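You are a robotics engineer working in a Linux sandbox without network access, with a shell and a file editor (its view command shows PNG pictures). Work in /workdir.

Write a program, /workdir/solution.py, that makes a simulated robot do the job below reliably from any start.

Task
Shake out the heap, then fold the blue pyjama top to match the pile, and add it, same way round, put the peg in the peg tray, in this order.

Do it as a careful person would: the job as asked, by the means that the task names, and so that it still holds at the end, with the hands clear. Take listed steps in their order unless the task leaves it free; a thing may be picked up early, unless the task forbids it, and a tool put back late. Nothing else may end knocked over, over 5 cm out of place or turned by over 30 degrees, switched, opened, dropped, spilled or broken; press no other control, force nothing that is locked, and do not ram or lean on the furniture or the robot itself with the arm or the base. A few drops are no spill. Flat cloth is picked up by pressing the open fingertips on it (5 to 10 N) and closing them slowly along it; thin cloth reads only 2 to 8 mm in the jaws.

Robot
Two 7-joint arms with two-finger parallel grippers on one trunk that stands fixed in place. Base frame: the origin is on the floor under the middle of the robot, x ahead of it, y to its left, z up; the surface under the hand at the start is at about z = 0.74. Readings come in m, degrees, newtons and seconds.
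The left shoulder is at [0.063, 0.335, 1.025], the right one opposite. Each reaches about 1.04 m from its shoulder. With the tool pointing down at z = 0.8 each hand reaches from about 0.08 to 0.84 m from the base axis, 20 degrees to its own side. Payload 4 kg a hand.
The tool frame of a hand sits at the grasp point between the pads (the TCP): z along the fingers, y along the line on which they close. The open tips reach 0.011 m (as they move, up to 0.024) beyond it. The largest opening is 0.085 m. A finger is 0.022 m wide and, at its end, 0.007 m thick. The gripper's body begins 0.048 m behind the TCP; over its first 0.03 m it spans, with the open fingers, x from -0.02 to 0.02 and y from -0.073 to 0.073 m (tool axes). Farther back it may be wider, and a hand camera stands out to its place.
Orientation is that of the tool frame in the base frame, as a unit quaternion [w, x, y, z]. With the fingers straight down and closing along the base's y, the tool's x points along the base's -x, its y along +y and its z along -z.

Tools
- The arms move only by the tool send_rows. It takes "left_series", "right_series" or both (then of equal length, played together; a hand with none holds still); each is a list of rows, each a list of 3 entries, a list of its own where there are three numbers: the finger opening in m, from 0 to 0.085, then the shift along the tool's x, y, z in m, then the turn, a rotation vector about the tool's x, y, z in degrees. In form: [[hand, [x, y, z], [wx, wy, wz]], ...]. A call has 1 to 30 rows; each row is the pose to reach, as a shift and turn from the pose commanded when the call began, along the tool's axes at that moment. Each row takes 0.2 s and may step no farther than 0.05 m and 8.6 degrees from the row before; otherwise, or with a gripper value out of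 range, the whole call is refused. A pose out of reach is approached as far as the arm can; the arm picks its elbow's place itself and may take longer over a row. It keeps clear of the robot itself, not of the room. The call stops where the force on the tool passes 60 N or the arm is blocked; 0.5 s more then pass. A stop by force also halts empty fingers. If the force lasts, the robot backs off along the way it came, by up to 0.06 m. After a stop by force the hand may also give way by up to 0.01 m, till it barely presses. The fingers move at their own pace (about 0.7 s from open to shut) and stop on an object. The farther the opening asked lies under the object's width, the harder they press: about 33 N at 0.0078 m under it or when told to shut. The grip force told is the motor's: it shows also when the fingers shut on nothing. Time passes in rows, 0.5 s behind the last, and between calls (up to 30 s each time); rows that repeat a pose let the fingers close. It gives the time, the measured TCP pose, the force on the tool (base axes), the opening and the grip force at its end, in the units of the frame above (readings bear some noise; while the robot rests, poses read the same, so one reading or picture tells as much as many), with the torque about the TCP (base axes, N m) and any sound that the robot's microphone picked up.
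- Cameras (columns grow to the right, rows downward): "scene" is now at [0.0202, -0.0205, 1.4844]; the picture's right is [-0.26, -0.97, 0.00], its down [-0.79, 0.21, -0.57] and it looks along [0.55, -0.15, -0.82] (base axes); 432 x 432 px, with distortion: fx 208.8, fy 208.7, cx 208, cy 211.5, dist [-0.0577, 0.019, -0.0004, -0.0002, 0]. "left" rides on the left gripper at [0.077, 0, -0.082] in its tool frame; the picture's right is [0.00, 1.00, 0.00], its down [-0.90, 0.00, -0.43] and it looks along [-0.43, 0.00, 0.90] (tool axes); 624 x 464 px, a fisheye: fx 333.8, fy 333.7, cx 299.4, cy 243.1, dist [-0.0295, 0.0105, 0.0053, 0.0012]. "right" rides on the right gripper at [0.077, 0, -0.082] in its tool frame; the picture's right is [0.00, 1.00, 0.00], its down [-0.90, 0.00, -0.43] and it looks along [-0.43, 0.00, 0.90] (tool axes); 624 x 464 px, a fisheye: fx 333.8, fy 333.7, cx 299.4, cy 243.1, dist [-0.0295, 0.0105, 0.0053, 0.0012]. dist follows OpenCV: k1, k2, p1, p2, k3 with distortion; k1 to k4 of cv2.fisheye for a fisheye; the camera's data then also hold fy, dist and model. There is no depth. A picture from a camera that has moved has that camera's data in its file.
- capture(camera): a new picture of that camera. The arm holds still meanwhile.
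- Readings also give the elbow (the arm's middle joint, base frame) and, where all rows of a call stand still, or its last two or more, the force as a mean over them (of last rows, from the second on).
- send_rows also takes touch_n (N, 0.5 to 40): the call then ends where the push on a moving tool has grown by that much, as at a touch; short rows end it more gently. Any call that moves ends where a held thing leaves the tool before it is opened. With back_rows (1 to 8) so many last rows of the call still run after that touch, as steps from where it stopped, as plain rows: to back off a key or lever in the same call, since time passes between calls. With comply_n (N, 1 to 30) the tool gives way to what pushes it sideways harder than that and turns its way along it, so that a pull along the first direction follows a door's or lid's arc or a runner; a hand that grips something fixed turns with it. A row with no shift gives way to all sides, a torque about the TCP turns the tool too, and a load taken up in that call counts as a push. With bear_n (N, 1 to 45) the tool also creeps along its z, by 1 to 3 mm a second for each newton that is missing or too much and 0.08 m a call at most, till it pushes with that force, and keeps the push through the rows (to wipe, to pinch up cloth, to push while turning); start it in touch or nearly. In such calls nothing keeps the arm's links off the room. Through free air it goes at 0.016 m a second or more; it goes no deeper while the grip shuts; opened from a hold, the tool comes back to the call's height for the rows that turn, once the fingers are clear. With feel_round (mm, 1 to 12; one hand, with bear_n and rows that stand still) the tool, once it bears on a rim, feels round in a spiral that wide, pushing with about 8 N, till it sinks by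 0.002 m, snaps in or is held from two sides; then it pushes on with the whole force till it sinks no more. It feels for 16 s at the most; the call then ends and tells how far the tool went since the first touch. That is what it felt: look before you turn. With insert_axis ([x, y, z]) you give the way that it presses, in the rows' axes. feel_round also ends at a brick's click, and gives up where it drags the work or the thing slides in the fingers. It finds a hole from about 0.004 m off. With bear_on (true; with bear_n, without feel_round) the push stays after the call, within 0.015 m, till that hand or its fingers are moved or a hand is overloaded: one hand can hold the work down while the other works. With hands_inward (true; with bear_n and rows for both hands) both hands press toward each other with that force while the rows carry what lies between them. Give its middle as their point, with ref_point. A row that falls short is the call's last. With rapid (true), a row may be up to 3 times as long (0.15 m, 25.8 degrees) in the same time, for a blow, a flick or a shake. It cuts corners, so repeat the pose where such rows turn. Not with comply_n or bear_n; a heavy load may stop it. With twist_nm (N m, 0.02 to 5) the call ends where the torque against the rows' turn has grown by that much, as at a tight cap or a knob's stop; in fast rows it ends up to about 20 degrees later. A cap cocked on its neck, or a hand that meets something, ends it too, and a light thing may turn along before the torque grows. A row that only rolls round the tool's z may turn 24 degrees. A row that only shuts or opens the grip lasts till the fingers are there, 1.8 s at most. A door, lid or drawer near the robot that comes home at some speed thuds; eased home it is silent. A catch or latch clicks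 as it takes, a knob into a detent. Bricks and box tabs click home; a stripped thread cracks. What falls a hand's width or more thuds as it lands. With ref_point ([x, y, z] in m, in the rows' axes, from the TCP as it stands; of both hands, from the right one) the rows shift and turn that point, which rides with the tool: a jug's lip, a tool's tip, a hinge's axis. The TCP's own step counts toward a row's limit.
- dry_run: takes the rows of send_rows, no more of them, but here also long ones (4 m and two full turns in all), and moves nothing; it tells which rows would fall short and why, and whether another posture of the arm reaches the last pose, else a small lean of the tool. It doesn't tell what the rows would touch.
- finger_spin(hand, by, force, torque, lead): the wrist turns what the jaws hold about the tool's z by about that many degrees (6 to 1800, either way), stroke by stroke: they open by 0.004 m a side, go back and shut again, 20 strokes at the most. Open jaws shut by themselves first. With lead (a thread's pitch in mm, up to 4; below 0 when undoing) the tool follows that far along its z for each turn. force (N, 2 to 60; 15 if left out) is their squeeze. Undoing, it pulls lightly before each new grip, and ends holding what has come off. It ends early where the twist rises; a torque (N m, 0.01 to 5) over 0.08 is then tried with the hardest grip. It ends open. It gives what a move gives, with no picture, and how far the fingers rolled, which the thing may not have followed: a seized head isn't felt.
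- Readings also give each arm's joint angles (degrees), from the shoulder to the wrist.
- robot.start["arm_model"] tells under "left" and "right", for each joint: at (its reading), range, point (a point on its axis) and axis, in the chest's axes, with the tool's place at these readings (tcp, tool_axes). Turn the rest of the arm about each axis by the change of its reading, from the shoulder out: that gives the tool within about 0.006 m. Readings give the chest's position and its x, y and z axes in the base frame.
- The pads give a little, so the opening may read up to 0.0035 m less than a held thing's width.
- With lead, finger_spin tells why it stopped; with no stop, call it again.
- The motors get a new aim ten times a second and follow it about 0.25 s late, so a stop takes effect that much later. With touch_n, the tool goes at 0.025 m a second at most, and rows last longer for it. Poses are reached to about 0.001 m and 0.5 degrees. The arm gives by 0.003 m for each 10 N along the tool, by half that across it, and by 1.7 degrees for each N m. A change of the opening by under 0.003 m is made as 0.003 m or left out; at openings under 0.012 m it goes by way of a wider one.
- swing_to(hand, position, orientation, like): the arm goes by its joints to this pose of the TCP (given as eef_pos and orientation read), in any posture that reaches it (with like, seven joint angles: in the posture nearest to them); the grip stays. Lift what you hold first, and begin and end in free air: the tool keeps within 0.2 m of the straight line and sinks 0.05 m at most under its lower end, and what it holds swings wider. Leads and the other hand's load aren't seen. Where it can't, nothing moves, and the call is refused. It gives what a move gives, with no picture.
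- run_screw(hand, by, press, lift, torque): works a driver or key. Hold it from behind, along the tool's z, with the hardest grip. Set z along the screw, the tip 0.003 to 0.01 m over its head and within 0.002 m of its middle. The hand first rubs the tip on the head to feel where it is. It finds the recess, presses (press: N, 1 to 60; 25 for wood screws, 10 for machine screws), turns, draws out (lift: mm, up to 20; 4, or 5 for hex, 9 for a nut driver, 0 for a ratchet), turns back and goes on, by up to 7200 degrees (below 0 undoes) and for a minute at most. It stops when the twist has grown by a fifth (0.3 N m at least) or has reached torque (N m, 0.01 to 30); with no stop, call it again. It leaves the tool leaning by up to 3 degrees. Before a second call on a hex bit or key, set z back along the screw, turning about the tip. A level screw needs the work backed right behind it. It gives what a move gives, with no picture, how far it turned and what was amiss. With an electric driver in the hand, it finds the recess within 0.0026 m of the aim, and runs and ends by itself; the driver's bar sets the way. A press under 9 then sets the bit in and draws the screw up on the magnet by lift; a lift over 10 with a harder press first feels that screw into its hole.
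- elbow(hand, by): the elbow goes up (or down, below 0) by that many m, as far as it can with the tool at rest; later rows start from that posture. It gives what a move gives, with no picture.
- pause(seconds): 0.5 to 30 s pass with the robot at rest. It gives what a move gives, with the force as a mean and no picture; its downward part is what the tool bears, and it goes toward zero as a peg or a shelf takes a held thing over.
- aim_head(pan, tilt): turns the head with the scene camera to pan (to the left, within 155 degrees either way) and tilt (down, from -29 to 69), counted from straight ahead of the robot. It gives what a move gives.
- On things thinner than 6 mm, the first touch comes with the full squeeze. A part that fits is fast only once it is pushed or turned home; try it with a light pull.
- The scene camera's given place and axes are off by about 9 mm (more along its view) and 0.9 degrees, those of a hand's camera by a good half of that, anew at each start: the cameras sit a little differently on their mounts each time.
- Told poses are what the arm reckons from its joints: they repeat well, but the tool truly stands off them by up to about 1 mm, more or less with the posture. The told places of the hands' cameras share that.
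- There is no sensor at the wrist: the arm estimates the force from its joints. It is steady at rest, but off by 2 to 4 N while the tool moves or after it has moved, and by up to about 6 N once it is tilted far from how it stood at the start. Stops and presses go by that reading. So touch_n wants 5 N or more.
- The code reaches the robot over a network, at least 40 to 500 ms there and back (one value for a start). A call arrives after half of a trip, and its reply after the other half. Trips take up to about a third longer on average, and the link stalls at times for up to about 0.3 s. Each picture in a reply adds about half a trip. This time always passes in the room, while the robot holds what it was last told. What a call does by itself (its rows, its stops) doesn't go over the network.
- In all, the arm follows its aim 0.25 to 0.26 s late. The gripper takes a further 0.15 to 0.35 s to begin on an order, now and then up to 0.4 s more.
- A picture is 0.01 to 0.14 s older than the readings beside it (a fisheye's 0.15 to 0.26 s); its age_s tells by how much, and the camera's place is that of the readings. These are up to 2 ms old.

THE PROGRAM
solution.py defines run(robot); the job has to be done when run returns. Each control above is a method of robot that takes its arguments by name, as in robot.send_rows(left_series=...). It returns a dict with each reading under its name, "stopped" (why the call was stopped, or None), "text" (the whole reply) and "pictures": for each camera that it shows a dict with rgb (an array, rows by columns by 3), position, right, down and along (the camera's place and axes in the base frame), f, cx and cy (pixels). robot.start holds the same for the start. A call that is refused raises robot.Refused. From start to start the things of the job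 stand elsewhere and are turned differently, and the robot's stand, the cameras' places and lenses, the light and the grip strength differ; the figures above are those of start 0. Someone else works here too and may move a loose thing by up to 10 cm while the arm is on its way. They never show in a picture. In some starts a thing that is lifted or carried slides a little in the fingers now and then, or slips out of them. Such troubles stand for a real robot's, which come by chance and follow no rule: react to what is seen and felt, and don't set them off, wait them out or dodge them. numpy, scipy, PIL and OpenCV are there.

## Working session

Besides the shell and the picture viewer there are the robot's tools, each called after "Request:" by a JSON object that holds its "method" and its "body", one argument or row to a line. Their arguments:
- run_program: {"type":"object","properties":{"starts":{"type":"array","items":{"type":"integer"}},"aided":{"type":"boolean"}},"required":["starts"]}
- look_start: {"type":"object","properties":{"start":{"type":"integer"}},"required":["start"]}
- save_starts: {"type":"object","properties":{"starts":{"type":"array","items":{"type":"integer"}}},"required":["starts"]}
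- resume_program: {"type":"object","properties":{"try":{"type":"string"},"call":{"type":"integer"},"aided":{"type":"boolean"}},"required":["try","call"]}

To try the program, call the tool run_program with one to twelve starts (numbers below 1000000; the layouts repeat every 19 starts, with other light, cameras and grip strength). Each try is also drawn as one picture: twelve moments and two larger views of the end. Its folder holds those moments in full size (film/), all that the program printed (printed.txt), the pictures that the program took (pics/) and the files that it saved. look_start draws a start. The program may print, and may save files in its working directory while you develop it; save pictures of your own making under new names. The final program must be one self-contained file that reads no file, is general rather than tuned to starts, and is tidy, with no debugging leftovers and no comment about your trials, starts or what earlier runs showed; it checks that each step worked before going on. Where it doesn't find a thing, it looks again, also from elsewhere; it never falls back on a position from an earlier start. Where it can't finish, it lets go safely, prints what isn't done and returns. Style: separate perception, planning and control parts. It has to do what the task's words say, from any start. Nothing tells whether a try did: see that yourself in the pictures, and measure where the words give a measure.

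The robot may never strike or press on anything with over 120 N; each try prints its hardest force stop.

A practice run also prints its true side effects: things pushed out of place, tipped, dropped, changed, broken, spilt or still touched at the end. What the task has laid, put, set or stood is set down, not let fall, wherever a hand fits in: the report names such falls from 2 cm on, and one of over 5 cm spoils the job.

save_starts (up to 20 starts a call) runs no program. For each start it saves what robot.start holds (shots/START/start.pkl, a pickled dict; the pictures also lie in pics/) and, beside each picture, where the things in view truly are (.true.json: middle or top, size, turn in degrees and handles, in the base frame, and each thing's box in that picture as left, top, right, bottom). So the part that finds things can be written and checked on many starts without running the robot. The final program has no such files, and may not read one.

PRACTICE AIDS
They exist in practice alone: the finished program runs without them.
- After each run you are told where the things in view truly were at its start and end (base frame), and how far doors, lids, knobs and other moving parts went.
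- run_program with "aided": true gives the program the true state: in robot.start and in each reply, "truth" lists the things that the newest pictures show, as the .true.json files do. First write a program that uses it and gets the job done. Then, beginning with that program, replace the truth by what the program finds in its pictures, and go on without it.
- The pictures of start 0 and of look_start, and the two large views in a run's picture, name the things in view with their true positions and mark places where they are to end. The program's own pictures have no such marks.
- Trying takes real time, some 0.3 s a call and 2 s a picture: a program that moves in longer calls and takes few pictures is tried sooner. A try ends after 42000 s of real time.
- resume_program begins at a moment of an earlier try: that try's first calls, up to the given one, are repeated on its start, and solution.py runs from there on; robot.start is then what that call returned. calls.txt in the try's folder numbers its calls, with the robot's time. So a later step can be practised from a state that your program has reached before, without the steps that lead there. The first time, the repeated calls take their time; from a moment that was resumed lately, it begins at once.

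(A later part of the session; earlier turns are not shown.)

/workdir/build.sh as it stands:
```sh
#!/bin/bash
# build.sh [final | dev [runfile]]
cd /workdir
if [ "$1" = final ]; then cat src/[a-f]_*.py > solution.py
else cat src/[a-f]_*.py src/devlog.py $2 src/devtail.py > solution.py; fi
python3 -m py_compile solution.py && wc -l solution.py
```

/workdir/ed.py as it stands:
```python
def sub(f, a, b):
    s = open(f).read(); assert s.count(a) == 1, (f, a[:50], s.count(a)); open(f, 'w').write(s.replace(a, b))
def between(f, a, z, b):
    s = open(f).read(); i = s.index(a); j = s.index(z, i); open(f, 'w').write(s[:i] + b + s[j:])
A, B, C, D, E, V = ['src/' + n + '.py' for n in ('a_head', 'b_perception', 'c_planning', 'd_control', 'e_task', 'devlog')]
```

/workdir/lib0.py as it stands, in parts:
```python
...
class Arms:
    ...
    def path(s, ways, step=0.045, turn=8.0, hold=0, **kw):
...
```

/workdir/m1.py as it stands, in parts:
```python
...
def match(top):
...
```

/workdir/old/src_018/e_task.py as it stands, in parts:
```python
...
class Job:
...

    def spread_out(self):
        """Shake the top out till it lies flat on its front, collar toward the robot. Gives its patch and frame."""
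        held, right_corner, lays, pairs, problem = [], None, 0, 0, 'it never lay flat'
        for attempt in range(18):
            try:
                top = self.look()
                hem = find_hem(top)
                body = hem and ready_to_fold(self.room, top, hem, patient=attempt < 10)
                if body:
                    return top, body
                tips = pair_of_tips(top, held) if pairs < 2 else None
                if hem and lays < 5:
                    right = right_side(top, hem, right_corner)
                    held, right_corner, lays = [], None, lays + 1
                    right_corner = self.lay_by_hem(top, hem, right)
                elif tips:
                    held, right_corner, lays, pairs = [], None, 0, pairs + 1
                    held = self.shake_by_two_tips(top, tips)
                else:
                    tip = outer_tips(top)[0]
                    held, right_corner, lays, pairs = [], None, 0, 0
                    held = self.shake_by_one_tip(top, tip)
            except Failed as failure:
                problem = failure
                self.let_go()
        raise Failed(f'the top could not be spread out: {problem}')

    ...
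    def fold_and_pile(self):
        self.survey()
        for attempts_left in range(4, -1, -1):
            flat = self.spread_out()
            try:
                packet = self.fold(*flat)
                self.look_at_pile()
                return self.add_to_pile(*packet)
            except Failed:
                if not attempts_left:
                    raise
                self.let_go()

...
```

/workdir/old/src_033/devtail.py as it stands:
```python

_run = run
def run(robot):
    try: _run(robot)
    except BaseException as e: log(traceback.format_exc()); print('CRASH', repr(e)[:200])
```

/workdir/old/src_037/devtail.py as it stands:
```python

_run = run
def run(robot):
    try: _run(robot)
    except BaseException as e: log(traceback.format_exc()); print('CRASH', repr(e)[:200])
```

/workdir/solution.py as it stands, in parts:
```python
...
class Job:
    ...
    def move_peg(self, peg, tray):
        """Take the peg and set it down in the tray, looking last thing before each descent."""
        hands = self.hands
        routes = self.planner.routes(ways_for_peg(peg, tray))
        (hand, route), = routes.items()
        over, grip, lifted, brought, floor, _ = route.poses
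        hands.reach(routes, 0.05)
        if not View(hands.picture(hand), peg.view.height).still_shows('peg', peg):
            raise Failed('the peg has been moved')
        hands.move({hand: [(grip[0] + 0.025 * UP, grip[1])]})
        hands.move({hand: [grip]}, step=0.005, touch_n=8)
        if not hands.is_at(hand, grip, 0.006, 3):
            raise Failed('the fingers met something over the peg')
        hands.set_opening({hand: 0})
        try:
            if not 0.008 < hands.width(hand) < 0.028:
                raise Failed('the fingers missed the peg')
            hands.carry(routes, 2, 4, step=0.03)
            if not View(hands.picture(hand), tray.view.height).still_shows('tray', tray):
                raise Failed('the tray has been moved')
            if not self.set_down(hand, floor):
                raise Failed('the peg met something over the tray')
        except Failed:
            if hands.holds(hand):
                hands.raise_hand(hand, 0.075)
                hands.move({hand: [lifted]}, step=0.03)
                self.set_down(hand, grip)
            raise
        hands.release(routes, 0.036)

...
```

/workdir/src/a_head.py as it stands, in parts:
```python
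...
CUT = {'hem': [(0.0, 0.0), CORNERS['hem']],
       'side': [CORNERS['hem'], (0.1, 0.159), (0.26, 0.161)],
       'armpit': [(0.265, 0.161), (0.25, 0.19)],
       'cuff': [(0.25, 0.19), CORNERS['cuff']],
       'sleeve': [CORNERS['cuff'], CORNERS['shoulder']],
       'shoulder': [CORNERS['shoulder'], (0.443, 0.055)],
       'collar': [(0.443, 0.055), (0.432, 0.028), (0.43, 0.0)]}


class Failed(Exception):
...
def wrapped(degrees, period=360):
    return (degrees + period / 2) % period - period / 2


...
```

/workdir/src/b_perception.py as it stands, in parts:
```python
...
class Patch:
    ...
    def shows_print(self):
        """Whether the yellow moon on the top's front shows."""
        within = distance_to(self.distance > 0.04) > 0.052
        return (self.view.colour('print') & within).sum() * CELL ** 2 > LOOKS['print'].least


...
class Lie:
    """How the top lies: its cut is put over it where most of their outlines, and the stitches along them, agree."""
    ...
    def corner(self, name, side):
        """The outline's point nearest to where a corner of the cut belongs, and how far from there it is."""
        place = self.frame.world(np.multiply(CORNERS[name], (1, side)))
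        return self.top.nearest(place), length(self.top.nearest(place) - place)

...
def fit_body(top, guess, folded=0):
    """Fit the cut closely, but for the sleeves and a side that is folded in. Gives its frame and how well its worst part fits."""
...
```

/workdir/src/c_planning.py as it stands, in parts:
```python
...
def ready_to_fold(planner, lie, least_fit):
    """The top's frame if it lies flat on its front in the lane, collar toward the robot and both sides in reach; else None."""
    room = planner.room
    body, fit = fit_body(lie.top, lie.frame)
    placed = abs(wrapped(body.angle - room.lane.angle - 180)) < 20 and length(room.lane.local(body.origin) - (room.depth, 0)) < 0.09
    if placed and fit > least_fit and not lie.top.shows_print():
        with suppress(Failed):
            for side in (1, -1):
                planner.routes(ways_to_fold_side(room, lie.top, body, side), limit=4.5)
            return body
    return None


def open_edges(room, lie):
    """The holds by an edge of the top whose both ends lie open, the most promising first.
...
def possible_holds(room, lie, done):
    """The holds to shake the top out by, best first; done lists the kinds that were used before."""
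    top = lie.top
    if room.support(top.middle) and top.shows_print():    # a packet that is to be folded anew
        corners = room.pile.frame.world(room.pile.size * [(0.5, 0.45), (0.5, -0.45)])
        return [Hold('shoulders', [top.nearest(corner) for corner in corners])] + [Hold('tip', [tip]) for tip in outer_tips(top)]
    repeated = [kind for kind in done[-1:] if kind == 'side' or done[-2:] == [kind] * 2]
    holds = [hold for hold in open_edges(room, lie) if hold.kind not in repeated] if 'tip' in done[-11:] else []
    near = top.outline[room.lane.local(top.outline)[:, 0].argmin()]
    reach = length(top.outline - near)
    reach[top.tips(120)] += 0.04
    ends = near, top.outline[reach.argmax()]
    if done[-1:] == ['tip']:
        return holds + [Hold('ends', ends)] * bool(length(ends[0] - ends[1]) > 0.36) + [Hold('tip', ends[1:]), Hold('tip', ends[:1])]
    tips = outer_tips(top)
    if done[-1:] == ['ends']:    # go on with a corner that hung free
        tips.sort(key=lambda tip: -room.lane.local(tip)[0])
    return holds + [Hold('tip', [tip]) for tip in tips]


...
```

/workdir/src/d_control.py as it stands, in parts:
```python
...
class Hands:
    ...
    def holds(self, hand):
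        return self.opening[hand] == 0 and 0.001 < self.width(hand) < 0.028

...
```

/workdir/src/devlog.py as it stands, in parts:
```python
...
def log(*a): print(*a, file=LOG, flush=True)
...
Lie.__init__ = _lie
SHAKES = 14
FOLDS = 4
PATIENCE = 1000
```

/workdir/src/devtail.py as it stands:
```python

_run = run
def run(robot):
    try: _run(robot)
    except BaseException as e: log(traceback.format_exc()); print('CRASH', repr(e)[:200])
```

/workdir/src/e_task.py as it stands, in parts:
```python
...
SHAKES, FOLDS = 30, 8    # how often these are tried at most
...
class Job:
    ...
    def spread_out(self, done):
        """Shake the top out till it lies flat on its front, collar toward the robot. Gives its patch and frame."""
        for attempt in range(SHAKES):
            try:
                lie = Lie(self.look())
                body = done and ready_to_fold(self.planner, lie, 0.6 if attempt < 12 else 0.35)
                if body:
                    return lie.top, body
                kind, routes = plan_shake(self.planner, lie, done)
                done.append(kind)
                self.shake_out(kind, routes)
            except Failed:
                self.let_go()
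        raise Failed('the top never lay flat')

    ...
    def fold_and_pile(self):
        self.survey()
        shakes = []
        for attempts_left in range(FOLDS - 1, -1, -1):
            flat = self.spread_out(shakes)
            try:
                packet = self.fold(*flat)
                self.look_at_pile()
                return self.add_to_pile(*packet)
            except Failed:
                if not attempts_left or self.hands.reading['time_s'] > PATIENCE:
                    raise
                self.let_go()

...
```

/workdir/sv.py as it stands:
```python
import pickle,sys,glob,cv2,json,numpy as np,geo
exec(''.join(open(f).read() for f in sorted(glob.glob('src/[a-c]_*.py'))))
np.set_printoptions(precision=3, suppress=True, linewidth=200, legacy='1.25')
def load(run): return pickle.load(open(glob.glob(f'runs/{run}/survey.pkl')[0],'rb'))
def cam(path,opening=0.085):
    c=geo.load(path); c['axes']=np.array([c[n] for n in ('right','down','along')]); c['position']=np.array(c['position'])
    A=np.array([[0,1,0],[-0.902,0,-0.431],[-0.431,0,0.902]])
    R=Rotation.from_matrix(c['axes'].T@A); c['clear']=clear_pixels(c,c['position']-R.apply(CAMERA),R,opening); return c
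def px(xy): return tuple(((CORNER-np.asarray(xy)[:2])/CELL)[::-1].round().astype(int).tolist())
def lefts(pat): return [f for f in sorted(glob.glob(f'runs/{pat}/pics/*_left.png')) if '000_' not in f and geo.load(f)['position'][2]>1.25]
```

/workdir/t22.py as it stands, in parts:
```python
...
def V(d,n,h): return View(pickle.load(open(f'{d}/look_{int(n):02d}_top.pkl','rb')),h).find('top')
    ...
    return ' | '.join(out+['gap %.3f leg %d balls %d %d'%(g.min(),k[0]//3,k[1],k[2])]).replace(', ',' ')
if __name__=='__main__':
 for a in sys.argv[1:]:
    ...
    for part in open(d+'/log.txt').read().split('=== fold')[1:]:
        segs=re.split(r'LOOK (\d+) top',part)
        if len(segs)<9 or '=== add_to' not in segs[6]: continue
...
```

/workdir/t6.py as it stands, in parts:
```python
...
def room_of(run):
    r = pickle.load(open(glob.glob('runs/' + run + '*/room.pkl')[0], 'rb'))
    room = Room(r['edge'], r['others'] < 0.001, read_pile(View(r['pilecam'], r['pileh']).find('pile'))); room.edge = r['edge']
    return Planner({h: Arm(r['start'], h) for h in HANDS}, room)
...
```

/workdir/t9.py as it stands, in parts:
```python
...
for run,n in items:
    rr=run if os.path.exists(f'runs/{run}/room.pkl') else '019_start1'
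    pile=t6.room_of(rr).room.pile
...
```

```bash
cd /workdir && for d in runs/028* runs/033* runs/037*; do awk -v d=$(basename $d) '/^   fit/ {f=$NF} /^LOOK [0-9]+ top/ {n=$2; for(i=1;i<=NF;i++) if($i=="area") a=$(i+1)} /^=== (hem|shoulders|side|tip|ends)/ {k=$2} /^=== fold/ {printf "%s:%s fit %s area %s after %s ", d,n,f,a,k; on=1} on && /^FAILED: (the packet|a side|the top|the arms)/ {print $0; on=0} on && /^=== move_peg/ {print "OK"; on=0}' $d/log.txt; done | sort -k3,3n
```

```text
037_start90:20 fit 0.77 area 0.1291 after shoulders FAILED: the packet does not lie neatly on the pile
033_start72:14 fit 0.81 area 0.1336 after hem FAILED: the arms cannot reach there
037_start92:9 fit 0.86 area 0.1279 after hem FAILED: the packet is not square
037_start89:9 fit 0.88 area 0.1312 after hem FAILED: the packet does not lie neatly on the pile
028_start54:8 fit 0.91 area 0.1316 after hem FAILED: the packet does not lie neatly on the pile
028_start69:19 fit 0.91 area 0.1329 after shoulders FAILED: the packet does not lie neatly on the pile
033_start73:11 fit 0.91 area 0.1318 after hem FAILED: the packet does not lie neatly on the pile
037_start97:13 fit 0.91 area 0.1274 after hem FAILED: the packet does not lie neatly on the pile
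028_start59:10 fit 0.92 area 0.1334 after shoulders OK
037_start95:8 fit 0.94 area 0.1327 after hem OK
037_start99:22 fit 0.94 area 0.1392 after shoulders OK
028_start56:27 fit 0.95 area 0.1260 after hem OK
028_start66:18 fit 0.95 area 0.1302 after hem FAILED: the packet does not lie neatly on the pile
037_start91:7 fit 0.95 area 0.1273 after hem OK
028_start52:9 fit 1.00 area 0.1327 after hem OK
028_start54:19 fit 1.00 area 0.1351 after hem OK
028_start55:9 fit 1.00 area 0.1410 after shoulders OK
028_start56:11 fit 1.00 area 0.1367 after shoulders FAILED: the packet does not lie neatly on the pile
028_start58:8 fit 1.00 area 0.1367 after hem OK
028_start61:8 fit 1.00 area 0.1393 after shoulders OK
028_start62:9 fit 1.00 area 0.1435 after shoulders OK
028_start63:8 fit 1.00 area 0.1345 after hem FAILED: the packet does not lie neatly on the pile
028_start66:9 fit 1.00 area 0.1317 after hem FAILED: the packet does not lie neatly on the pile
028_start68:12 fit 1.00 area 0.1308 after hem OK
028_start69:10 fit 1.00 area 0.1285 after hem FAILED: the packet does not lie neatly on the pile
033_start70:9 fit 1.00 area 0.1330 after hem OK
033_start71:15 fit 1.00 area 0.1374 after hem OK
033_start74:10 fit 1.00 area 0.1292 after hem FAILED: the arms cannot reach there
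033_start75:10 fit 1.00 area 0.1355 after hem OK
033_start76:12 fit 1.00 area 0.1386 after hem OK
033_start78:13 fit 1.00 area 0.1320 after hem OK
033_start79:14 fit 1.00 area 0.1308 after hem FAILED: the packet does not lie neatly on the pile
033_start83:9 fit 1.00 area 0.1386 after shoulders FAILED: the packet is not square
033_start85:8 fit 1.00 area 0.1363 after hem FAILED: the packet is not square
037_start100:14 fit 1.00 area 0.1376 after hem OK
037_start89:27 fit 1.00 area 0.1331 after hem OK
037_start90:9 fit 1.00 area 0.1319 after shoulders FAILED: the packet does not lie neatly on the pile
037_start92:22 fit 1.00 area 0.1317 after hem FAILED: the packet does not lie neatly on the pile
037_start93:12 fit 1.00 area 0.1354 after shoulders OK
037_start94:9 fit 1.00 area 0.1326 after shoulders OK
037_start96:11 fit 1.00 area 0.1357 after hem FAILED: the packet does not lie neatly on the pile
037_start96:25 fit 1.00 area 0.1353 after shoulders FAILED: the packet is not square
037_start97:25 fit 1.00 area 0.1308 after hem FAILED: the packet does not lie neatly on the pile
037_start98:8 fit 1.00 area 0.1354 after hem OK
037_start99:11 fit 1.00 area 0.1325 after hem FAILED: the packet does not lie neatly on the pile
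```

```bash
cd /workdir && cat > t38.py <<'E'
"""quality of the lie after each shake"""
from sv import *
import re,os,t6
from t22 import V
from multiprocessing import Pool
def one(d):
    pl=t6.room_of(os.path.basename(d)); room=pl.room; out=[]; last=None
    for l in open(d+'/log.txt'):
        m=re.match(r'LOOK (\d+) top',l)
        if m: last=m.group(1)
        m=re.match(r'=== (hem|shoulders|side|tip|ends|fold) ',l)
        if m:
            top=V(d,last,0.004); lie=Lie(top); body,fit=fit_body(top,lie.frame)
            placed = abs(wrapped(body.angle - room.lane.angle - 180)) < 20 and not top.shows_print()
            out.append([last,top.area,fit,placed,[h.kind for h in open_edges(room,lie)],max(lie.corner('shoulder',s)[1] for s in (1,-1)),m.group(1),''])
        if l.startswith('FAILED') and ('hold' in l or 'picked' in l) and out: out[-1][-1]='!'
    return d,out
if __name__=='__main__':
    ds=[d for a in sys.argv[1:] for d in sorted(glob.glob('runs/'+a+'*')) if os.path.exists(d+'/room.pkl')]
    R=Pool(4).map(one,ds); pickle.dump(R,open('/tmp/t38.pkl','wb'))
    for d,out in R: print(d[5:].replace('_start',' '),' '.join((f'[{n}: {a*1000:.0f} {f:.2f} g{g*1000:.0f}] ' if p and a>0.1 else '')+k[:3]+e for n,a,f,p,h,g,k,e in out))
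E
python3 t38.py 027 028 033 037; python3 -c "
from sv import *
print(2*cv2.contourArea(np.vstack(list(CUT.values())).astype(np.float32)))"
```

```text
027 38 tip end sho sid hem [10: 127 0.73 g33] fol
027 40 tip end sid sho [9: 119 0.00 g36] sid sho sid sho sid sho sid [16: 115 0.00 g68] sho [17: 118 0.00 g51] tip end
027 41 tip end sid sho [9: 135 1.00 g12] fol
027 44 tip end sid tip end [10: 102 0.00 g122] hem sid sho [13: 139 1.00 g10] fol [15: 106 0.00 g55] sid sho [17: 139 1.00 g25] fol sho! tip end sho sid sho [29: 111 0.00 g38] hem [30: 134 1.00 g13] fol
027 45 tip end sho sid sho [10: 136 0.72 g15] fol
027 46 tip end sid hem [9: 135 0.94 g5] fol
027 47 tip end [7: 105 0.00 g84] sid! tip end tip tip tip end sid sho tip end! tip
027 48 tip end sid sho [9: 122 0.00 g35] hem [10: 137 1.00 g5] fol
027 50 tip end sho sid sho [10: 130 0.79 g32] fol sho sid hem sid hem [22: 118 0.00 g8] sho [23: 136 1.00 g19] fol
027 51 tip end sho sid sho [10: 120 0.00 g44] hem [11: 131 0.94 g2] fol
028 52 tip end [6: 105 0.00 g84] sid sho [8: 123 0.00 g36] hem [9: 133 1.00 g11] fol
028 54 tip end sid hem [8: 132 0.91 g22] fol sho sho [16: 120 0.09 g27] sid sho [18: 119 0.00 g33] hem [19: 135 1.00 g3] fol
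028 55 tip end [6: 107 0.00 g93] hem sid sho [9: 141 1.00 g6] fol
028 56 tip end tip end hem sid sho [11: 137 1.00 g22] fol sho! tip end tip end sho! [23: 112 0.00 g73] hem sid sho [26: 128 0.14 g31] hem [27: 126 0.95 g16] fol
028 58 tip end sid hem [8: 137 1.00 g2] fol
028 59 tip end sid hem! hem! sho [10: 133 0.92 g20] fol
028 61 tip end sid sho! [8: 139 1.00 g16] fol
028 62 tip end [6: 102 0.00 g88] hem sid sho [9: 143 1.00 g12] fol
028 63 tip end sid hem [8: 134 1.00 g12] fol sho tip end tip end tip end tip end tip end tip end tip
028 66 tip end sho sid hem [9: 132 1.00 g5] fol sho sho [17: 115 0.00 g59] hem [18: 130 0.95 g20] fol
028 68 tip end hem sid! tip end sid hem [12: 131 1.00 g20] fol
028 69 tip end! tip end sid hem [10: 129 1.00 g4] fol sho sid sho [19: 133 0.91 g18] fol
033 70 tip end sho sid hem [9: 133 1.00 g11] fol
033 71 tip end sho sid sho! tip end sho sid sho [14: 124 0.00 g34] hem [15: 137 1.00 g4] fol
033 72 tip end sho sid! tip end tip end hem [13: 126 0.50 g37] hem [14: 134 0.81 g7] fol
033 73 tip tip end hem [8: 121 0.00 g41] hem [9: 119 0.00 g20] sho [10: 129 0.00 g32] hem [11: 132 0.91 g11] fol
033 74 tip end hem sid sho [9: 124 0.00 g30] hem [10: 129 1.00 g4] fol
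033 75 tip end [6: 102 0.00 g93] hem sid sho [9: 124 0.00 g32] hem [10: 135 1.00 g7] fol
033 76 tip end tip end hem sid sho [11: 124 0.00 g37] hem [12: 139 1.00 g8] fol
033 78 tip end sho! tip end tip end! sho [12: 121 0.00 g41] hem [13: 132 1.00 g22] fol
033 79 tip end! tip tip end hem! sho sid sho [13: 121 0.00 g36] hem [14: 131 1.00 g3] fol
033 83 tip end hem [7: 132 0.00 g6] hem [8: 132 0.00 g6] sho [9: 139 1.00 g15] fol
033 85 tip end sid hem [8: 136 1.00 g4] fol
033 88 tip end! tip end tip end sid tip end tip tip end hem sid
037 100 tip end sho sid hem [9: 116 0.00 g17] sho! tip end sho! [13: 117 0.00 g72] hem [14: 138 1.00 g3] fol
037 89 tip end sho sid hem [9: 131 0.88 g6] fol sho! tip end tip! tip end tip end sho sid sho [26: 131 0.00 g27] hem [27: 133 1.00 g4] fol
037 90 tip end sho sid sho [9: 132 1.00 g10] fol sho sid hem! hem [19: 113 0.00 g23] sho [20: 129 0.77 g22] fol
037 91 tip end hem [7: 127 0.95 g5] fol
037 92 tip end sid hem [8: 111 0.00 g56] hem [9: 128 0.86 g29] fol tip tip end hem sid hem [19: 123 0.00 g39] hem [20: 126 0.00 g9] sho [21: 135 0.00 g22] hem [22: 132 1.00 g4] fol
037 93 tip end [6: 100 0.00 g96] hem sid hem [9: 118 0.00 g49] hem [10: 114 0.00 g72] sid sho [12: 135 1.00 g14] fol
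037 94 tip end sho sid sho [9: 133 1.00 g20] fol
037 95 tip end sho [7: 117 0.00 g59] hem [8: 133 0.94 g4] fol
037 96 tip end tip tip end sho [10: 122 0.00 g37] hem [11: 136 1.00 g17] fol sho sho [19: 130 0.45 g20] sid sho [21: 110 0.00 g52] sid hem [23: 127 0.00 g2] hem! [24: 120 0.00 g5] sho [25: 135 1.00 g24] fol
037 97 tip end tip end tip end sid sho [12: 123 0.00 g40] hem [13: 127 0.91 g7] fol sho tip end sid sho [24: 117 0.00 g39] hem [25: 131 1.00 g5] fol
037 98 tip end sid hem [8: 135 1.00 g3] fol
037 99 tip tip end sid hem [9: 122 0.00 g36] sid hem [11: 133 1.00 g10] fol sho sho [19: 128 0.00 g18] hem [20: 130 0.00 g10] hem [21: 132 0.00 g9] sho [22: 139 0.94 g25] fol
0.14594999844506384
```

```bash
cd /workdir && python3 - <<'E'
from ed import *
sub(C,"    if placed and fit > least_fit and not","    if placed and min(fit, lie.top.area / FLAT_AREA) > least_fit and not")
sub(A,"(0.43, 0.0)]}\n","(0.43, 0.0)]}\nFLAT_AREA = 0.144\n")
sub(E,"lie, 0.6 if attempt < 12 else 0.35)","lie, np.interp(attempt, (8, 14, 22), (0.912, 0.8, 0.35)))")
sub(C,"""if 'tip' in done[-11:] else []
""","""if 'tip' in done[-11:] else []
    holds.sort(key=lambda hold: hold.kind == done[-1])
""")
E
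grep -n "done" src/c_planning.py src/e_task.py
```

```text
src/c_planning.py:259:def possible_holds(room, lie, done):
src/c_planning.py:260:    """The holds to shake the top out by, best first; done lists the kinds that were used before."""
src/c_planning.py:265:    repeated = [kind for kind in done[-1:] if kind == 'side' or done[-2:] == [kind] * 2]
src/c_planning.py:266:    holds = [hold for hold in open_edges(room, lie) if hold.kind not in repeated] if 'tip' in done[-11:] else []
src/c_planning.py:267:    holds.sort(key=lambda hold: hold.kind == done[-1])
src/c_planning.py:272:    if done[-1:] == ['tip']:
src/c_planning.py:275:    if done[-1:] == ['ends']:    # go on with a corner that hung free
src/c_planning.py:345:def plan_shake(planner, lie, done):
src/c_planning.py:347:    holds = possible_holds(planner.room, lie, done)
src/e_task.py:104:    def spread_out(self, done):
src/e_task.py:109:                body = done and ready_to_fold(self.planner, lie, np.interp(attempt, (8, 14, 22), (0.912, 0.8, 0.35)))
src/e_task.py:112:                kind, routes = plan_shake(self.planner, lie, done)
src/e_task.py:113:                done.append(kind)
src/e_task.py:242:        print(f'Not done: {"; ".join(name for name, _ in steps)} ({failure}).')
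```

```bash
cd /workdir && python3 - <<'E'
from ed import *
sub(C,"""    holds = [hold for hold in open_edges(room, lie) if hold.kind not in repeated] if 'tip' in done[-11:] else []
    holds.sort(key=lambda hold: hold.kind == done[-1])
""","""    holds = [hold for hold in open_edges(room, lie) if hold.kind not in repeated] if 'tip' in done[-12:] else []
    holds.sort(key=lambda hold: hold.kind == done[-1])    # what one hold left crumpled, another draws out
""")
sub(E,"def spread_out(self, done):","def spread_out(self):")
sub(E,"        for attempt in range(SHAKES):","        done = []\n        for attempt in range(SHAKES):")
sub(E,"        shakes = []\n","")
sub(E,"self.spread_out(shakes)","self.spread_out()")
sub(V,"SHAKES = 14\nFOLDS = 4\nPATIENCE = 1000\n","")
E
./build.sh dev && timeout 900 python3 mock2.py 8 0 90 | grep -E "^(===|FAILED|Trace|.*Error|Not done|   fit)"; cat mock2.py | head -40; python3 -m pyflakes --version 2>&1 | head -1
```

```text
1401 solution.py
Not done: putting the peg in its tray (the peg is nowhere to be seen).
=== survey (after call 0, t=0)
=== tip (after call 26, t=0)
   fit [0.517 0.187] -114.4 fit 0.00
=== ends (after call 39, t=0)
   fit [0.59  0.074] 179.0 fit 0.00
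=== hem (after call 55, t=0)
   fit [ 0.459 -0.08 ] 78.6 fit 0.88
=== shoulders (after call 70, t=0)
   fit [0.719 0.141] -175.7 fit 0.94
=== fold (after call 86, t=0)
   fit [0.724 0.126] -177.2 fit 1.00
=== add_to_pile (after call 132, t=0)
FAILED: the peg is nowhere to be seen
=== let_go (after call 179, t=0)
"""runs solution.py's run() on the mock from a stage"""
import sys, re
src = open('mock.py').read(); exec(src[:src.index("orig=S['Planner']")])
import os; os.makedirs('/tmp/mk', exist_ok=True)
r = Robot(int(sys.argv[1])); r.stage = int(sys.argv[2])
r.r.update(time_s=0, text=''); code = open('solution.py').read(); os.chdir('/tmp/mk'); G = {}; exec(code, G); G['run'](r)
print(os.popen("grep -vE '^#' log.txt | cut -c1-250 | tail -%s" % (sys.argv[3] if len(sys.argv) > 3 else 20)).read())
python3.13: No module named pyflakes
```

```bash
cd /workdir && grep -vE '^(#|   plan|   route)' /tmp/mk/log.txt | cut -c1-170; grep -n "stage" mock.py | cut -c1-220
```

```text
=== survey (after call 0, t=0)
LOOK 1 pile mid [ 0.486 -0.246] area 0.0359 whole True rect [0.219 0.18 ] 4.2 print 
LOOK 2 pile mid [ 0.486 -0.247] area 0.0360 whole True rect [0.219 0.18 ] 5.0 print 
LOOK 3 top mid [0.503 0.119] area 0.0277 whole True rect [0.238 0.158] 129.3 print False
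ROOM edge 0.246 lane 0.13 -2 pile [ 0.488 -0.246] 5.0 [0.223 0.184] 0.052 err {'left': array([-0.   ,  0.   ,  0.001, -0.001, -0.001, -0.   ]), 'right': array([-0.   , -0
LOOK 4 top mid [0.503 0.119] area 0.0277 whole True rect [0.238 0.158] 129.5 print False
=== tip (after call 26, t=0)
LOOK 5 top mid [0.491 0.117] area 0.0496 whole True rect [0.376 0.178] 166.5 print False
   fit [0.517 0.187] -114.4 fit 0.00
=== ends (after call 39, t=0)
LOOK 6 top mid [0.443 0.082] area 0.0934 whole True rect [0.437 0.3  ] 91.6 print False
   fit [0.59  0.074] 179.0 fit 0.00
=== hem (after call 55, t=0)
LOOK 7 top mid [0.489 0.122] area 0.1269 whole True rect [0.423 0.373] 80.5 print False
   fit [ 0.459 -0.08 ] 78.6 fit 0.88
=== shoulders (after call 70, t=0)
LOOK 8 top mid [0.509 0.131] area 0.1319 whole True rect [0.431 0.373] 2.4 print False
   fit [0.719 0.141] -175.7 fit 0.94
=== fold (after call 86, t=0)
LOOK 9 top mid [0.509 0.156] area 0.1057 whole True rect [0.433 0.3  ] 2.7 print False
   fit [0.724 0.126] -177.2 fit 1.00
LOOK 10 top mid [0.506 0.116] area 0.0687 whole True rect [0.434 0.188] 179.8 print False
LOOK 11 top mid [0.422 0.115] area 0.0355 whole True rect [0.211 0.184] 1.3 print False
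LOOK 12 pile mid [ 0.486 -0.246] area 0.0360 whole True rect [0.22 0.18] 4.6 print 
=== add_to_pile (after call 132, t=0)
LOOK 13 top mid [ 0.486 -0.245] area 0.0391 whole True rect [0.223 0.196] 5.9 print True
LOOK 14 tray mid [ 0.658 -0.487] area 0.0127 whole True rect [0.129 0.099] 16.0 print 
FAILED: the peg is nowhere to be seen
=== let_go (after call 179, t=0)
16:        s.stage=0; s.x0=s.T['blue pyjama top']['centre'][0]-0.257; s.place=(SP[0][2].middle,np.array(s.T['blue pyjama top']['centre'][:2]),0); s.grip={'left':.085,'right':.085}
33:            s.grip[h]=g; s.r[h+'_gripper_width']=g or (0.004 if s.stage<8 else 0.016)
35:            s.stage+=1; m=np.mean(rel,0); k=s.stage
52:        k=min(s.stage,8); put(SP[k],*s.place,0.058 if k==8 else 0.004)
68:    print(i,'stage',r.stage,'calls',r.n,'%.0fs'%(time.time()-t),'edge %.3f lane %.2f'%(room.edge,room.lane),'pile',r.pile.origin,r.pile.angle,' '.join('%.2f'%min(c) for c in costs),flush=True)
```

```bash
cd /workdir && sed -i 's/0.004 if s.stage<8/0.006 if s.stage<8/' mock.py && timeout 900 python3 mock2.py 8 0 90 | grep -E "^(===|FAILED|Trace|.*Error|Not done)"; ./build.sh final; cat > lint.py <<'E'
import ast,collections,re
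s=open('solution.py').read(); t=ast.parse(s); c=collections.Counter(re.findall(r'[A-Za-z_]\w*',s))
for n in ast.walk(t):
    if isinstance(n,(ast.FunctionDef,ast.ClassDef)):
        uses=sum(1 for m in ast.walk(t) if (isinstance(m,ast.Name) and m.id==n.name) or (isinstance(m,ast.Attribute) and m.attr==n.name))
        if not uses and not n.name.startswith('__'): print('unused def',n.name)
    if isinstance(n,ast.FunctionDef):
        loads={m.id for m in ast.walk(n) if isinstance(m,ast.Name) and isinstance(m.ctx,ast.Load)}
        for v in {m.id for m in ast.walk(n) if isinstance(m,ast.Name) and isinstance(m.ctx,ast.Store)}|{a.arg for a in n.args.args}:
            if v not in loads and v not in('_','self'): print('unused var',n.name,v)
    if isinstance(n,ast.alias) and c[n.asname or n.name]<2: print('unused import',n.name)
attrs={m.attr for m in ast.walk(t) if isinstance(m,ast.Attribute) and isinstance(m.ctx,ast.Load)}
print({m.attr for m in ast.walk(t) if isinstance(m,ast.Attribute) and isinstance(m.ctx,ast.Store)}-attrs,[k for k in c if k.isupper() and len(k)>2 and c[k]<2], max(map(len,s.split('\n'))))
E
python3 lint.py; cp -r src old/src_038
```

```text
=== survey (after call 0, t=0)
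=== tip (after call 26, t=0)
=== ends (after call 39, t=0)
=== hem (after call 55, t=0)
=== shoulders (after call 70, t=0)
=== fold (after call 86, t=0)
=== add_to_pile (after call 132, t=0)
=== move_peg (after call 155, t=0)
=== let_go (after call 171, t=0)
1297 solution.py
unused def run
unused var move_peg over
unused var move_peg brought
set() ['DIST_L2', 'DIST_MASK_PRECISE', 'INTER_LINEAR', 'INTER_NEAREST', 'MORPH_CLOSE', 'RETR_EXTERNAL', 'CHAIN_APPROX_NONE'] 140
```

```bash
cd /workdir && python3 - <<'E'
from ed import *
sub(E,"over, grip, lifted, brought, floor, _ = route.poses","_, grip, lifted, _, floor, _ = route.poses")
E
./build.sh final; rm -r old/src_038; cp -r src old/src_038; cp solution.py old/solution_038.py; tail -c 300 solution.py
```

```text
1297 solution.py
eg in its tray', job.put_peg_away)]
    try:
        while steps:
            steps[0][1]()
            steps.pop(0)
    except Failed as failure:
        print(f'Not done: {"; ".join(name for name, _ in steps)} ({failure}).')
    with suppress(Failed):
        job.let_go()
        job.hands.go({})
```

Request:
{"method": "run_program", "body": {
  "starts": [101,102,103,104,105,106,107,108,109,110,111,112]
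}}

```text
start 101: the program ran to its end; ended at 866 s after 256 calls; force stops 0; side effects: none; picture: runs/038_start101/film.png
truly, at the start (base frame, m): blue pyjama top middle [0.503, 0.019, 0.772], its own corners (two of the hem, then the upper outer ends) [[0.424, 0.014, 0.741], [0.496, 0.023, 0.741], [0.552, -0.079, 0.741], [0.448, 0.096, 0.741]], the middle of its top edge [0.587, -0.004, 0.745], 20% lying open; peg middle [0.35, -0.56, 0.748], turned 142.0 degrees; peg tray top [0.572, -0.573, 0.744], turned -97.0 degrees; folded yellow pyjama top middle [0.455, -0.291, 0.779], turned -104.0 degrees; folded green pyjama top middle [0.453, -0.288, 0.758], turned -107.0 degrees; peg tray middle [0.572, -0.573, 0.755], turned -97.0 degrees; linen board middle [0.453, -0.287, 0.744], turned -105.0 degrees
truly, at the end (base frame, m): blue pyjama top middle [0.447, -0.286, 0.808], its own corners (two of the hem, then the upper outer ends) [[0.521, -0.281, 0.8], [0.505, -0.326, 0.811], [0.463, -0.334, 0.816], [0.482, -0.253, 0.805]], the middle of its top edge [0.552, -0.326, 0.791], 26% lying open; peg middle [0.571, -0.574, 0.752], turned 173.0 degrees; peg tray top [0.572, -0.573, 0.744], turned -97.0 degrees; folded yellow pyjama top middle [0.455, -0.291, 0.779], turned -104.0 degrees; folded green pyjama top middle [0.453, -0.288, 0.758], turned -107.0 degrees; peg tray middle [0.572, -0.573, 0.755], turned -97.0 degrees; linen board middle [0.453, -0.287, 0.744], turned -105.0 degrees

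start 102: the program ran to its end; ended at 594 s after 175 calls; force stops 0; side effects: none; picture: runs/038_start102/film.png
truly, at the start (base frame, m): blue pyjama top middle [0.453, 0.119, 0.772], its own corners (two of the hem, then the upper outer ends) [[0.374, 0.115, 0.741], [0.446, 0.123, 0.741], [0.502, 0.021, 0.741], [0.398, 0.196, 0.741]], the middle of its top edge [0.537, 0.096, 0.745], 20% lying open; peg middle [0.478, -0.537, 0.748], turned 135.0 degrees; peg tray top [0.688, -0.54, 0.744], turned -92.0 degrees; folded yellow pyjama top middle [0.424, -0.273, 0.779], turned -95.0 degrees; folded green pyjama top middle [0.423, -0.274, 0.758], turned -98.0 degrees; linen board middle [0.422, -0.27, 0.744], turned -97.0 degrees; peg tray middle [0.688, -0.54, 0.755], turned -92.0 degrees
truly, at the end (base frame, m): blue pyjama top middle [0.421, -0.272, 0.806], its own corners (two of the hem, then the upper outer ends) [[0.498, -0.232, 0.796], [0.481, -0.317, 0.791], [0.492, -0.286, 0.799], [0.453, -0.226, 0.803]], the middle of its top edge [0.541, -0.279, 0.786], 28% lying open; peg middle [0.686, -0.542, 0.752], turned 179.0 degrees; peg tray top [0.688, -0.54, 0.744], turned -92.0 degrees; folded yellow pyjama top middle [0.424, -0.273, 0.779], turned -95.0 degrees; washing tub middle [0.598, 0.434, 0.782], turned 179.0 degrees; folded green pyjama top middle [0.423, -0.274, 0.758], turned -98.0 degrees; linen board middle [0.422, -0.27, 0.744], turned -97.0 degrees

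start 103: the program ran to its end; ended at 719 s after 208 calls; force stops 0; side effects: none; picture: runs/038_start103/film.png
truly, at the start (base frame, m): blue pyjama top middle [0.503, 0.119, 0.772], its own corners (two of the hem, then the upper outer ends) [[0.424, 0.114, 0.741], [0.496, 0.123, 0.741], [0.552, 0.021, 0.741], [0.448, 0.196, 0.741]], the middle of its top edge [0.587, 0.096, 0.745], 20% lying open; peg middle [0.361, -0.448, 0.748], turned -38.0 degrees; peg tray top [0.657, -0.488, 0.744], turned -74.0 degrees; folded yellow pyjama top middle [0.486, -0.246, 0.779], turned -87.0 degrees; folded green pyjama top middle [0.486, -0.242, 0.758], turned -90.0 degrees; linen board middle [0.483, -0.243, 0.744], turned -88.0 degrees; peg tray middle [0.657, -0.488, 0.755], turned -74.0 degrees
truly, at the end (base frame, m): blue pyjama top middle [0.473, -0.251, 0.804], its own corners (two of the hem, then the upper outer ends) [[0.556, -0.205, 0.794], [0.561, -0.27, 0.797], [0.489, -0.252, 0.812], [0.482, -0.272, 0.799]], the middle of its top edge [0.593, -0.257, 0.791], 27% lying open; peg middle [0.657, -0.487, 0.752], turned 14.0 degrees; peg tray top [0.657, -0.488, 0.744], turned -74.0 degrees; folded yellow pyjama top middle [0.486, -0.246, 0.779], turned -87.0 degrees; folded green pyjama top middle [0.486, -0.241, 0.758], turned -90.0 degrees

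start 104: the program ran to its end; ended at 790 s after 231 calls; force stops 0; side effects: none; picture: runs/038_start104/film.png
truly, at the start (base frame, m): blue pyjama top middle [0.447, 0.051, 0.772], its own corners (two of the hem, then the upper outer ends) [[0.526, 0.055, 0.741], [0.454, 0.047, 0.741], [0.398, 0.149, 0.741], [0.502, -0.026, 0.741]], the middle of its top edge [0.363, 0.073, 0.745], 20% lying open; peg middle [0.485, -0.609, 0.748], turned -39.0 degrees; peg tray top [0.691, -0.581, 0.744], turned -88.0 degrees; folded yellow pyjama top middle [0.373, -0.249, 0.779], turned -101.0 degrees; folded green pyjama top middle [0.371, -0.25, 0.758], turned -103.0 degrees; linen board middle [0.371, -0.246, 0.744], turned -102.0 degrees
truly, at the end (base frame, m): blue pyjama top middle [0.37, -0.247, 0.806], its own corners (two of the hem, then the upper outer ends) [[0.448, -0.181, 0.798], [0.421, -0.296, 0.806], [0.41, -0.235, 0.815], [0.413, -0.237, 0.794]], the middle of its top edge [0.481, -0.273, 0.791], 28% lying open; peg middle [0.694, -0.579, 0.752], turned 0.0 degrees; peg tray top [0.691, -0.581, 0.744], turned -88.0 degrees; folded yellow pyjama top middle [0.373, -0.249, 0.779], turned -101.0 degrees; washing tub middle [0.634, 0.397, 0.782], turned 176.0 degrees; folded green pyjama top middle [0.371, -0.25, 0.758], turned -103.0 degrees

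start 105: the program ran to its end; ended at 2469 s after 639 calls; force stops 0; side effects: none; picture: runs/038_start105/film.png
truly, at the start (base frame, m): blue pyjama top middle [0.497, 0.101, 0.772], its own corners (two of the hem, then the upper outer ends) [[0.576, 0.105, 0.741], [0.504, 0.097, 0.741], [0.448, 0.199, 0.741], [0.552, 0.024, 0.741]], the middle of its top edge [0.413, 0.123, 0.745], 20% lying open; peg middle [0.601, -0.478, 0.748], turned -51.0 degrees; peg tray top [0.762, -0.462, 0.744], turned -55.0 degrees; folded yellow pyjama top middle [0.481, -0.234, 0.779], turned -65.0 degrees; folded green pyjama top middle [0.478, -0.233, 0.758], turned -68.0 degrees; linen board middle [0.477, -0.232, 0.744], turned -67.0 degrees; peg tray middle [0.762, -0.462, 0.755], turned -55.0 degrees
truly, at the end (base frame, m): blue pyjama top middle [0.474, -0.237, 0.805], its own corners (two of the hem, then the upper outer ends) [[0.498, -0.176, 0.809], [0.555, -0.227, 0.797], [0.536, -0.254, 0.813], [0.494, -0.192, 0.813]], the middle of its top edge [0.586, -0.191, 0.791], 28% lying open; peg middle [0.763, -0.462, 0.752], turned 35.0 degrees; peg tray top [0.762, -0.462, 0.744], turned -55.0 degrees; folded yellow pyjama top middle [0.483, -0.234, 0.779], turned -66.0 degrees; washing tub middle [0.645, 0.467, 0.782], turned -170.0 degrees

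start 106: the program ran to its end; ended at 1614 s after 466 calls; force stops 0; side effects: none; picture: runs/038_start106/film.png
truly, at the start (base frame, m): blue pyjama top middle [0.497, 0.151, 0.772], its own corners (two of the hem, then the upper outer ends) [[0.576, 0.155, 0.741], [0.504, 0.147, 0.741], [0.448, 0.249, 0.741], [0.552, 0.074, 0.741]], the middle of its top edge [0.413, 0.173, 0.745], 20% lying open; peg middle [0.431, -0.453, 0.748], turned -28.0 degrees; peg tray top [0.758, -0.455, 0.744], turned -88.0 degrees; folded yellow pyjama top middle [0.462, -0.161, 0.779], turned -101.0 degrees; folded green pyjama top middle [0.46, -0.161, 0.758], turned -104.0 degrees; linen board middle [0.46, -0.157, 0.744], turned -102.0 degrees; peg tray middle [0.758, -0.455, 0.755], turned -88.0 degrees
truly, at the end (base frame, m): blue pyjama top middle [0.45, -0.153, 0.804], its own corners (two of the hem, then the upper outer ends) [[0.54, -0.148, 0.791], [0.508, -0.214, 0.807], [0.473, -0.207, 0.811], [0.472, -0.1, 0.799]], the middle of its top edge [0.571, -0.16, 0.791], 26% lying open; peg middle [0.758, -0.455, 0.752], turned 5.0 degrees; peg tray top [0.758, -0.455, 0.744], turned -88.0 degrees

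start 107: the program ran to its end; ended at 2968 s after 756 calls; force stops 0; side effects: none; picture: runs/038_start107/film.png
truly, at the start (base frame, m): blue pyjama top middle [0.447, 0.101, 0.772], its own corners (two of the hem, then the upper outer ends) [[0.526, 0.105, 0.741], [0.454, 0.097, 0.741], [0.398, 0.199, 0.741], [0.502, 0.024, 0.741]], the middle of its top edge [0.363, 0.123, 0.745], 20% lying open; peg middle [0.341, -0.502, 0.748], turned 105.0 degrees; peg tray top [0.702, -0.414, 0.744], turned -64.0 degrees; folded yellow pyjama top middle [0.393, -0.208, 0.779], turned -79.0 degrees; folded green pyjama top middle [0.392, -0.199, 0.758], turned -81.0 degrees; linen board middle [0.389, -0.206, 0.744], turned -80.0 degrees; peg tray middle [0.702, -0.414, 0.755], turned -64.0 degrees
truly, at the end (base frame, m): blue pyjama top middle [0.385, -0.211, 0.805], its own corners (two of the hem, then the upper outer ends) [[0.442, -0.161, 0.805], [0.463, -0.217, 0.792], [0.462, -0.268, 0.805], [0.395, -0.182, 0.817]], the middle of its top edge [0.498, -0.184, 0.791], 28% lying open; peg middle [0.699, -0.418, 0.752], turned -156.0 degrees; peg tray top [0.702, -0.414, 0.744], turned -64.0 degrees; washing tub middle [0.595, 0.44, 0.782], turned -180.0 degrees; folded yellow pyjama top middle [0.393, -0.208, 0.779], turned -79.0 degrees

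start 108: the program ran to its end; ended at 2742 s after 785 calls; force stops 0; side effects: none; picture: runs/038_start108/film.png
truly, at the start (base frame, m): blue pyjama top middle [0.447, 0.101, 0.772], its own corners (two of the hem, then the upper outer ends) [[0.526, 0.105, 0.741], [0.454, 0.097, 0.741], [0.398, 0.199, 0.741], [0.502, 0.024, 0.741]], the middle of its top edge [0.363, 0.123, 0.745], 20% lying open; peg middle [0.338, -0.537, 0.748], turned -126.0 degrees; peg tray top [0.544, -0.518, 0.744], turned -105.0 degrees; peg tray middle [0.544, -0.518, 0.755], turned -105.0 degrees; folded yellow pyjama top middle [0.418, -0.278, 0.779], turned -74.0 degrees; folded green pyjama top middle [0.417, -0.27, 0.758], turned -77.0 degrees; linen board middle [0.415, -0.276, 0.744], turned -75.0 degrees
truly, at the end (base frame, m): blue pyjama top middle [0.415, -0.277, 0.806], its own corners (two of the hem, then the upper outer ends) [[0.48, -0.228, 0.792], [0.489, -0.303, 0.794], [0.478, -0.325, 0.808], [0.477, -0.253, 0.814]], the middle of its top edge [0.534, -0.232, 0.785], 29% lying open; peg middle [0.543, -0.52, 0.752], turned 163.0 degrees; peg tray top [0.544, -0.518, 0.744], turned -105.0 degrees; folded yellow pyjama top middle [0.42, -0.278, 0.779], turned -74.0 degrees; peg tray middle [0.544, -0.518, 0.755], turned -105.0 degrees; folded green pyjama top middle [0.418, -0.27, 0.758], turned -77.0 degrees; washing tub middle [0.641, 0.453, 0.782], turned -172.0 degrees; linen board middle [0.415, -0.276, 0.744], turned -75.0 degrees

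start 109: the program ran to its end; ended at 1332 s after 410 calls; force stops 0; side effects: none; picture: runs/038_start109/film.png
truly, at the start (base frame, m): blue pyjama top middle [0.447, 0.101, 0.772], its own corners (two of the hem, then the upper outer ends) [[0.526, 0.105, 0.741], [0.454, 0.097, 0.741], [0.398, 0.199, 0.741], [0.502, 0.024, 0.741]], the middle of its top edge [0.363, 0.123, 0.745], 20% lying open; peg middle [0.527, -0.529, 0.748], turned -18.0 degrees; peg tray top [0.696, -0.498, 0.744], turned -107.0 degrees; peg tray middle [0.696, -0.498, 0.755], turned -107.0 degrees; folded yellow pyjama top middle [0.381, -0.235, 0.779], turned -75.0 degrees; folded green pyjama top middle [0.38, -0.226, 0.758], turned -78.0 degrees; linen board middle [0.378, -0.233, 0.744], turned -76.0 degrees
truly, at the end (base frame, m): blue pyjama top middle [0.358, -0.242, 0.805], its own corners (two of the hem, then the upper outer ends) [[0.448, -0.19, 0.797], [0.47, -0.26, 0.805], [0.399, -0.288, 0.804], [0.367, -0.184, 0.8]], the middle of its top edge [0.466, -0.209, 0.813], 24% lying open; peg middle [0.7, -0.5, 0.752], turned -17.0 degrees; peg tray top [0.696, -0.498, 0.744], turned -107.0 degrees; washing tub middle [0.627, 0.461, 0.782], turned -179.0 degrees; folded yellow pyjama top middle [0.383, -0.235, 0.779], turned -74.0 degrees

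start 110: the program ran to its end; ended at 774 s after 242 calls; force stops 0; side effects: none; picture: runs/038_start110/film.png
truly, at the start (base frame, m): blue pyjama top middle [0.547, 0.051, 0.772], its own corners (two of the hem, then the upper outer ends) [[0.626, 0.055, 0.741], [0.554, 0.047, 0.741], [0.498, 0.149, 0.741], [0.602, -0.026, 0.741]], the middle of its top edge [0.463, 0.073, 0.745], 20% lying open; peg middle [0.439, -0.577, 0.748], turned 28.0 degrees; peg tray top [0.632, -0.561, 0.744], turned 40.0 degrees; folded yellow pyjama top middle [0.535, -0.298, 0.779], turned -70.0 degrees; folded green pyjama top middle [0.533, -0.293, 0.758], turned -73.0 degrees; linen board middle [0.532, -0.296, 0.744], turned -71.0 degrees; peg tray middle [0.632, -0.561, 0.755], turned 40.0 degrees
truly, at the end (base frame, m): blue pyjama top middle [0.527, -0.297, 0.806], its own corners (two of the hem, then the upper outer ends) [[0.599, -0.257, 0.794], [0.62, -0.333, 0.81], [0.591, -0.344, 0.814], [0.551, -0.271, 0.814]], the middle of its top edge [0.628, -0.26, 0.791], 26% lying open; peg middle [0.632, -0.564, 0.752], turned -52.0 degrees; peg tray top [0.632, -0.561, 0.744], turned 40.0 degrees; folded yellow pyjama top middle [0.532, -0.292, 0.779], turned -70.0 degrees; folded green pyjama top middle [0.529, -0.287, 0.758], turned -72.0 degrees; washing tub middle [0.66, 0.422, 0.782], turned 174.0 degrees; linen board middle [0.528, -0.29, 0.744], turned -71.0 degrees

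start 111: the program ran to its end; ended at 664 s after 192 calls; force stops 0; side effects: none; picture: runs/038_start111/film.png
truly, at the start (base frame, m): blue pyjama top middle [0.453, 0.069, 0.772], its own corners (two of the hem, then the upper outer ends) [[0.374, 0.065, 0.741], [0.446, 0.073, 0.741], [0.502, -0.029, 0.741], [0.398, 0.146, 0.741]], the middle of its top edge [0.537, 0.046, 0.745], 20% lying open; peg middle [0.472, -0.591, 0.748], turned 54.0 degrees; peg tray top [0.644, -0.54, 0.744], turned -84.0 degrees; folded yellow pyjama top middle [0.356, -0.349, 0.779], turned -90.0 degrees; folded green pyjama top middle [0.354, -0.347, 0.758], turned -93.0 degrees; linen board middle [0.353, -0.346, 0.744], turned -91.0 degrees; peg tray middle [0.644, -0.54, 0.755], turned -84.0 degrees
truly, at the end (base frame, m): blue pyjama top middle [0.338, -0.346, 0.804], its own corners (two of the hem, then the upper outer ends) [[0.425, -0.31, 0.798], [0.415, -0.366, 0.804], [0.379, -0.314, 0.809], [0.37, -0.371, 0.803]], the middle of its top edge [0.451, -0.345, 0.792], 28% lying open; peg middle [0.644, -0.54, 0.752], turned 3.0 degrees; peg tray top [0.644, -0.54, 0.744], turned -84.0 degrees; folded yellow pyjama top middle [0.356, -0.349, 0.779], turned -90.0 degrees; folded green pyjama top middle [0.354, -0.347, 0.758], turned -93.0 degrees; linen board middle [0.353, -0.346, 0.744], turned -91.0 degrees; washing tub middle [0.64, 0.436, 0.782], turned 178.0 degrees

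start 112: the program ran to its end; ended at 712 s after 231 calls; force stops 0; side effects: none; picture: runs/038_start112/film.png
truly, at the start (base frame, m): blue pyjama top middle [0.547, 0.151, 0.772], its own corners (two of the hem, then the upper outer ends) [[0.626, 0.155, 0.741], [0.554, 0.147, 0.741], [0.498, 0.249, 0.741], [0.602, 0.074, 0.741]], the middle of its top edge [0.463, 0.173, 0.745], 20% lying open; peg middle [0.557, -0.414, 0.748], turned -157.0 degrees; peg tray top [0.702, -0.41, 0.744], turned -78.0 degrees; folded yellow pyjama top middle [0.478, -0.181, 0.779], turned -76.0 degrees; folded green pyjama top middle [0.477, -0.172, 0.758], turned -78.0 degrees; linen board middle [0.475, -0.179, 0.744], turned -77.0 degrees; peg tray middle [0.702, -0.41, 0.755], turned -78.0 degrees
truly, at the end (base frame, m): blue pyjama top middle [0.462, -0.18, 0.805], its own corners (two of the hem, then the upper outer ends) [[0.508, -0.116, 0.799], [0.531, -0.179, 0.81], [0.485, -0.151, 0.809], [0.481, -0.177, 0.795]], the middle of its top edge [0.578, -0.144, 0.791], 28% lying open; peg middle [0.701, -0.41, 0.752], turned -168.0 degrees; peg tray top [0.702, -0.41, 0.744], turned -78.0 degrees
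```

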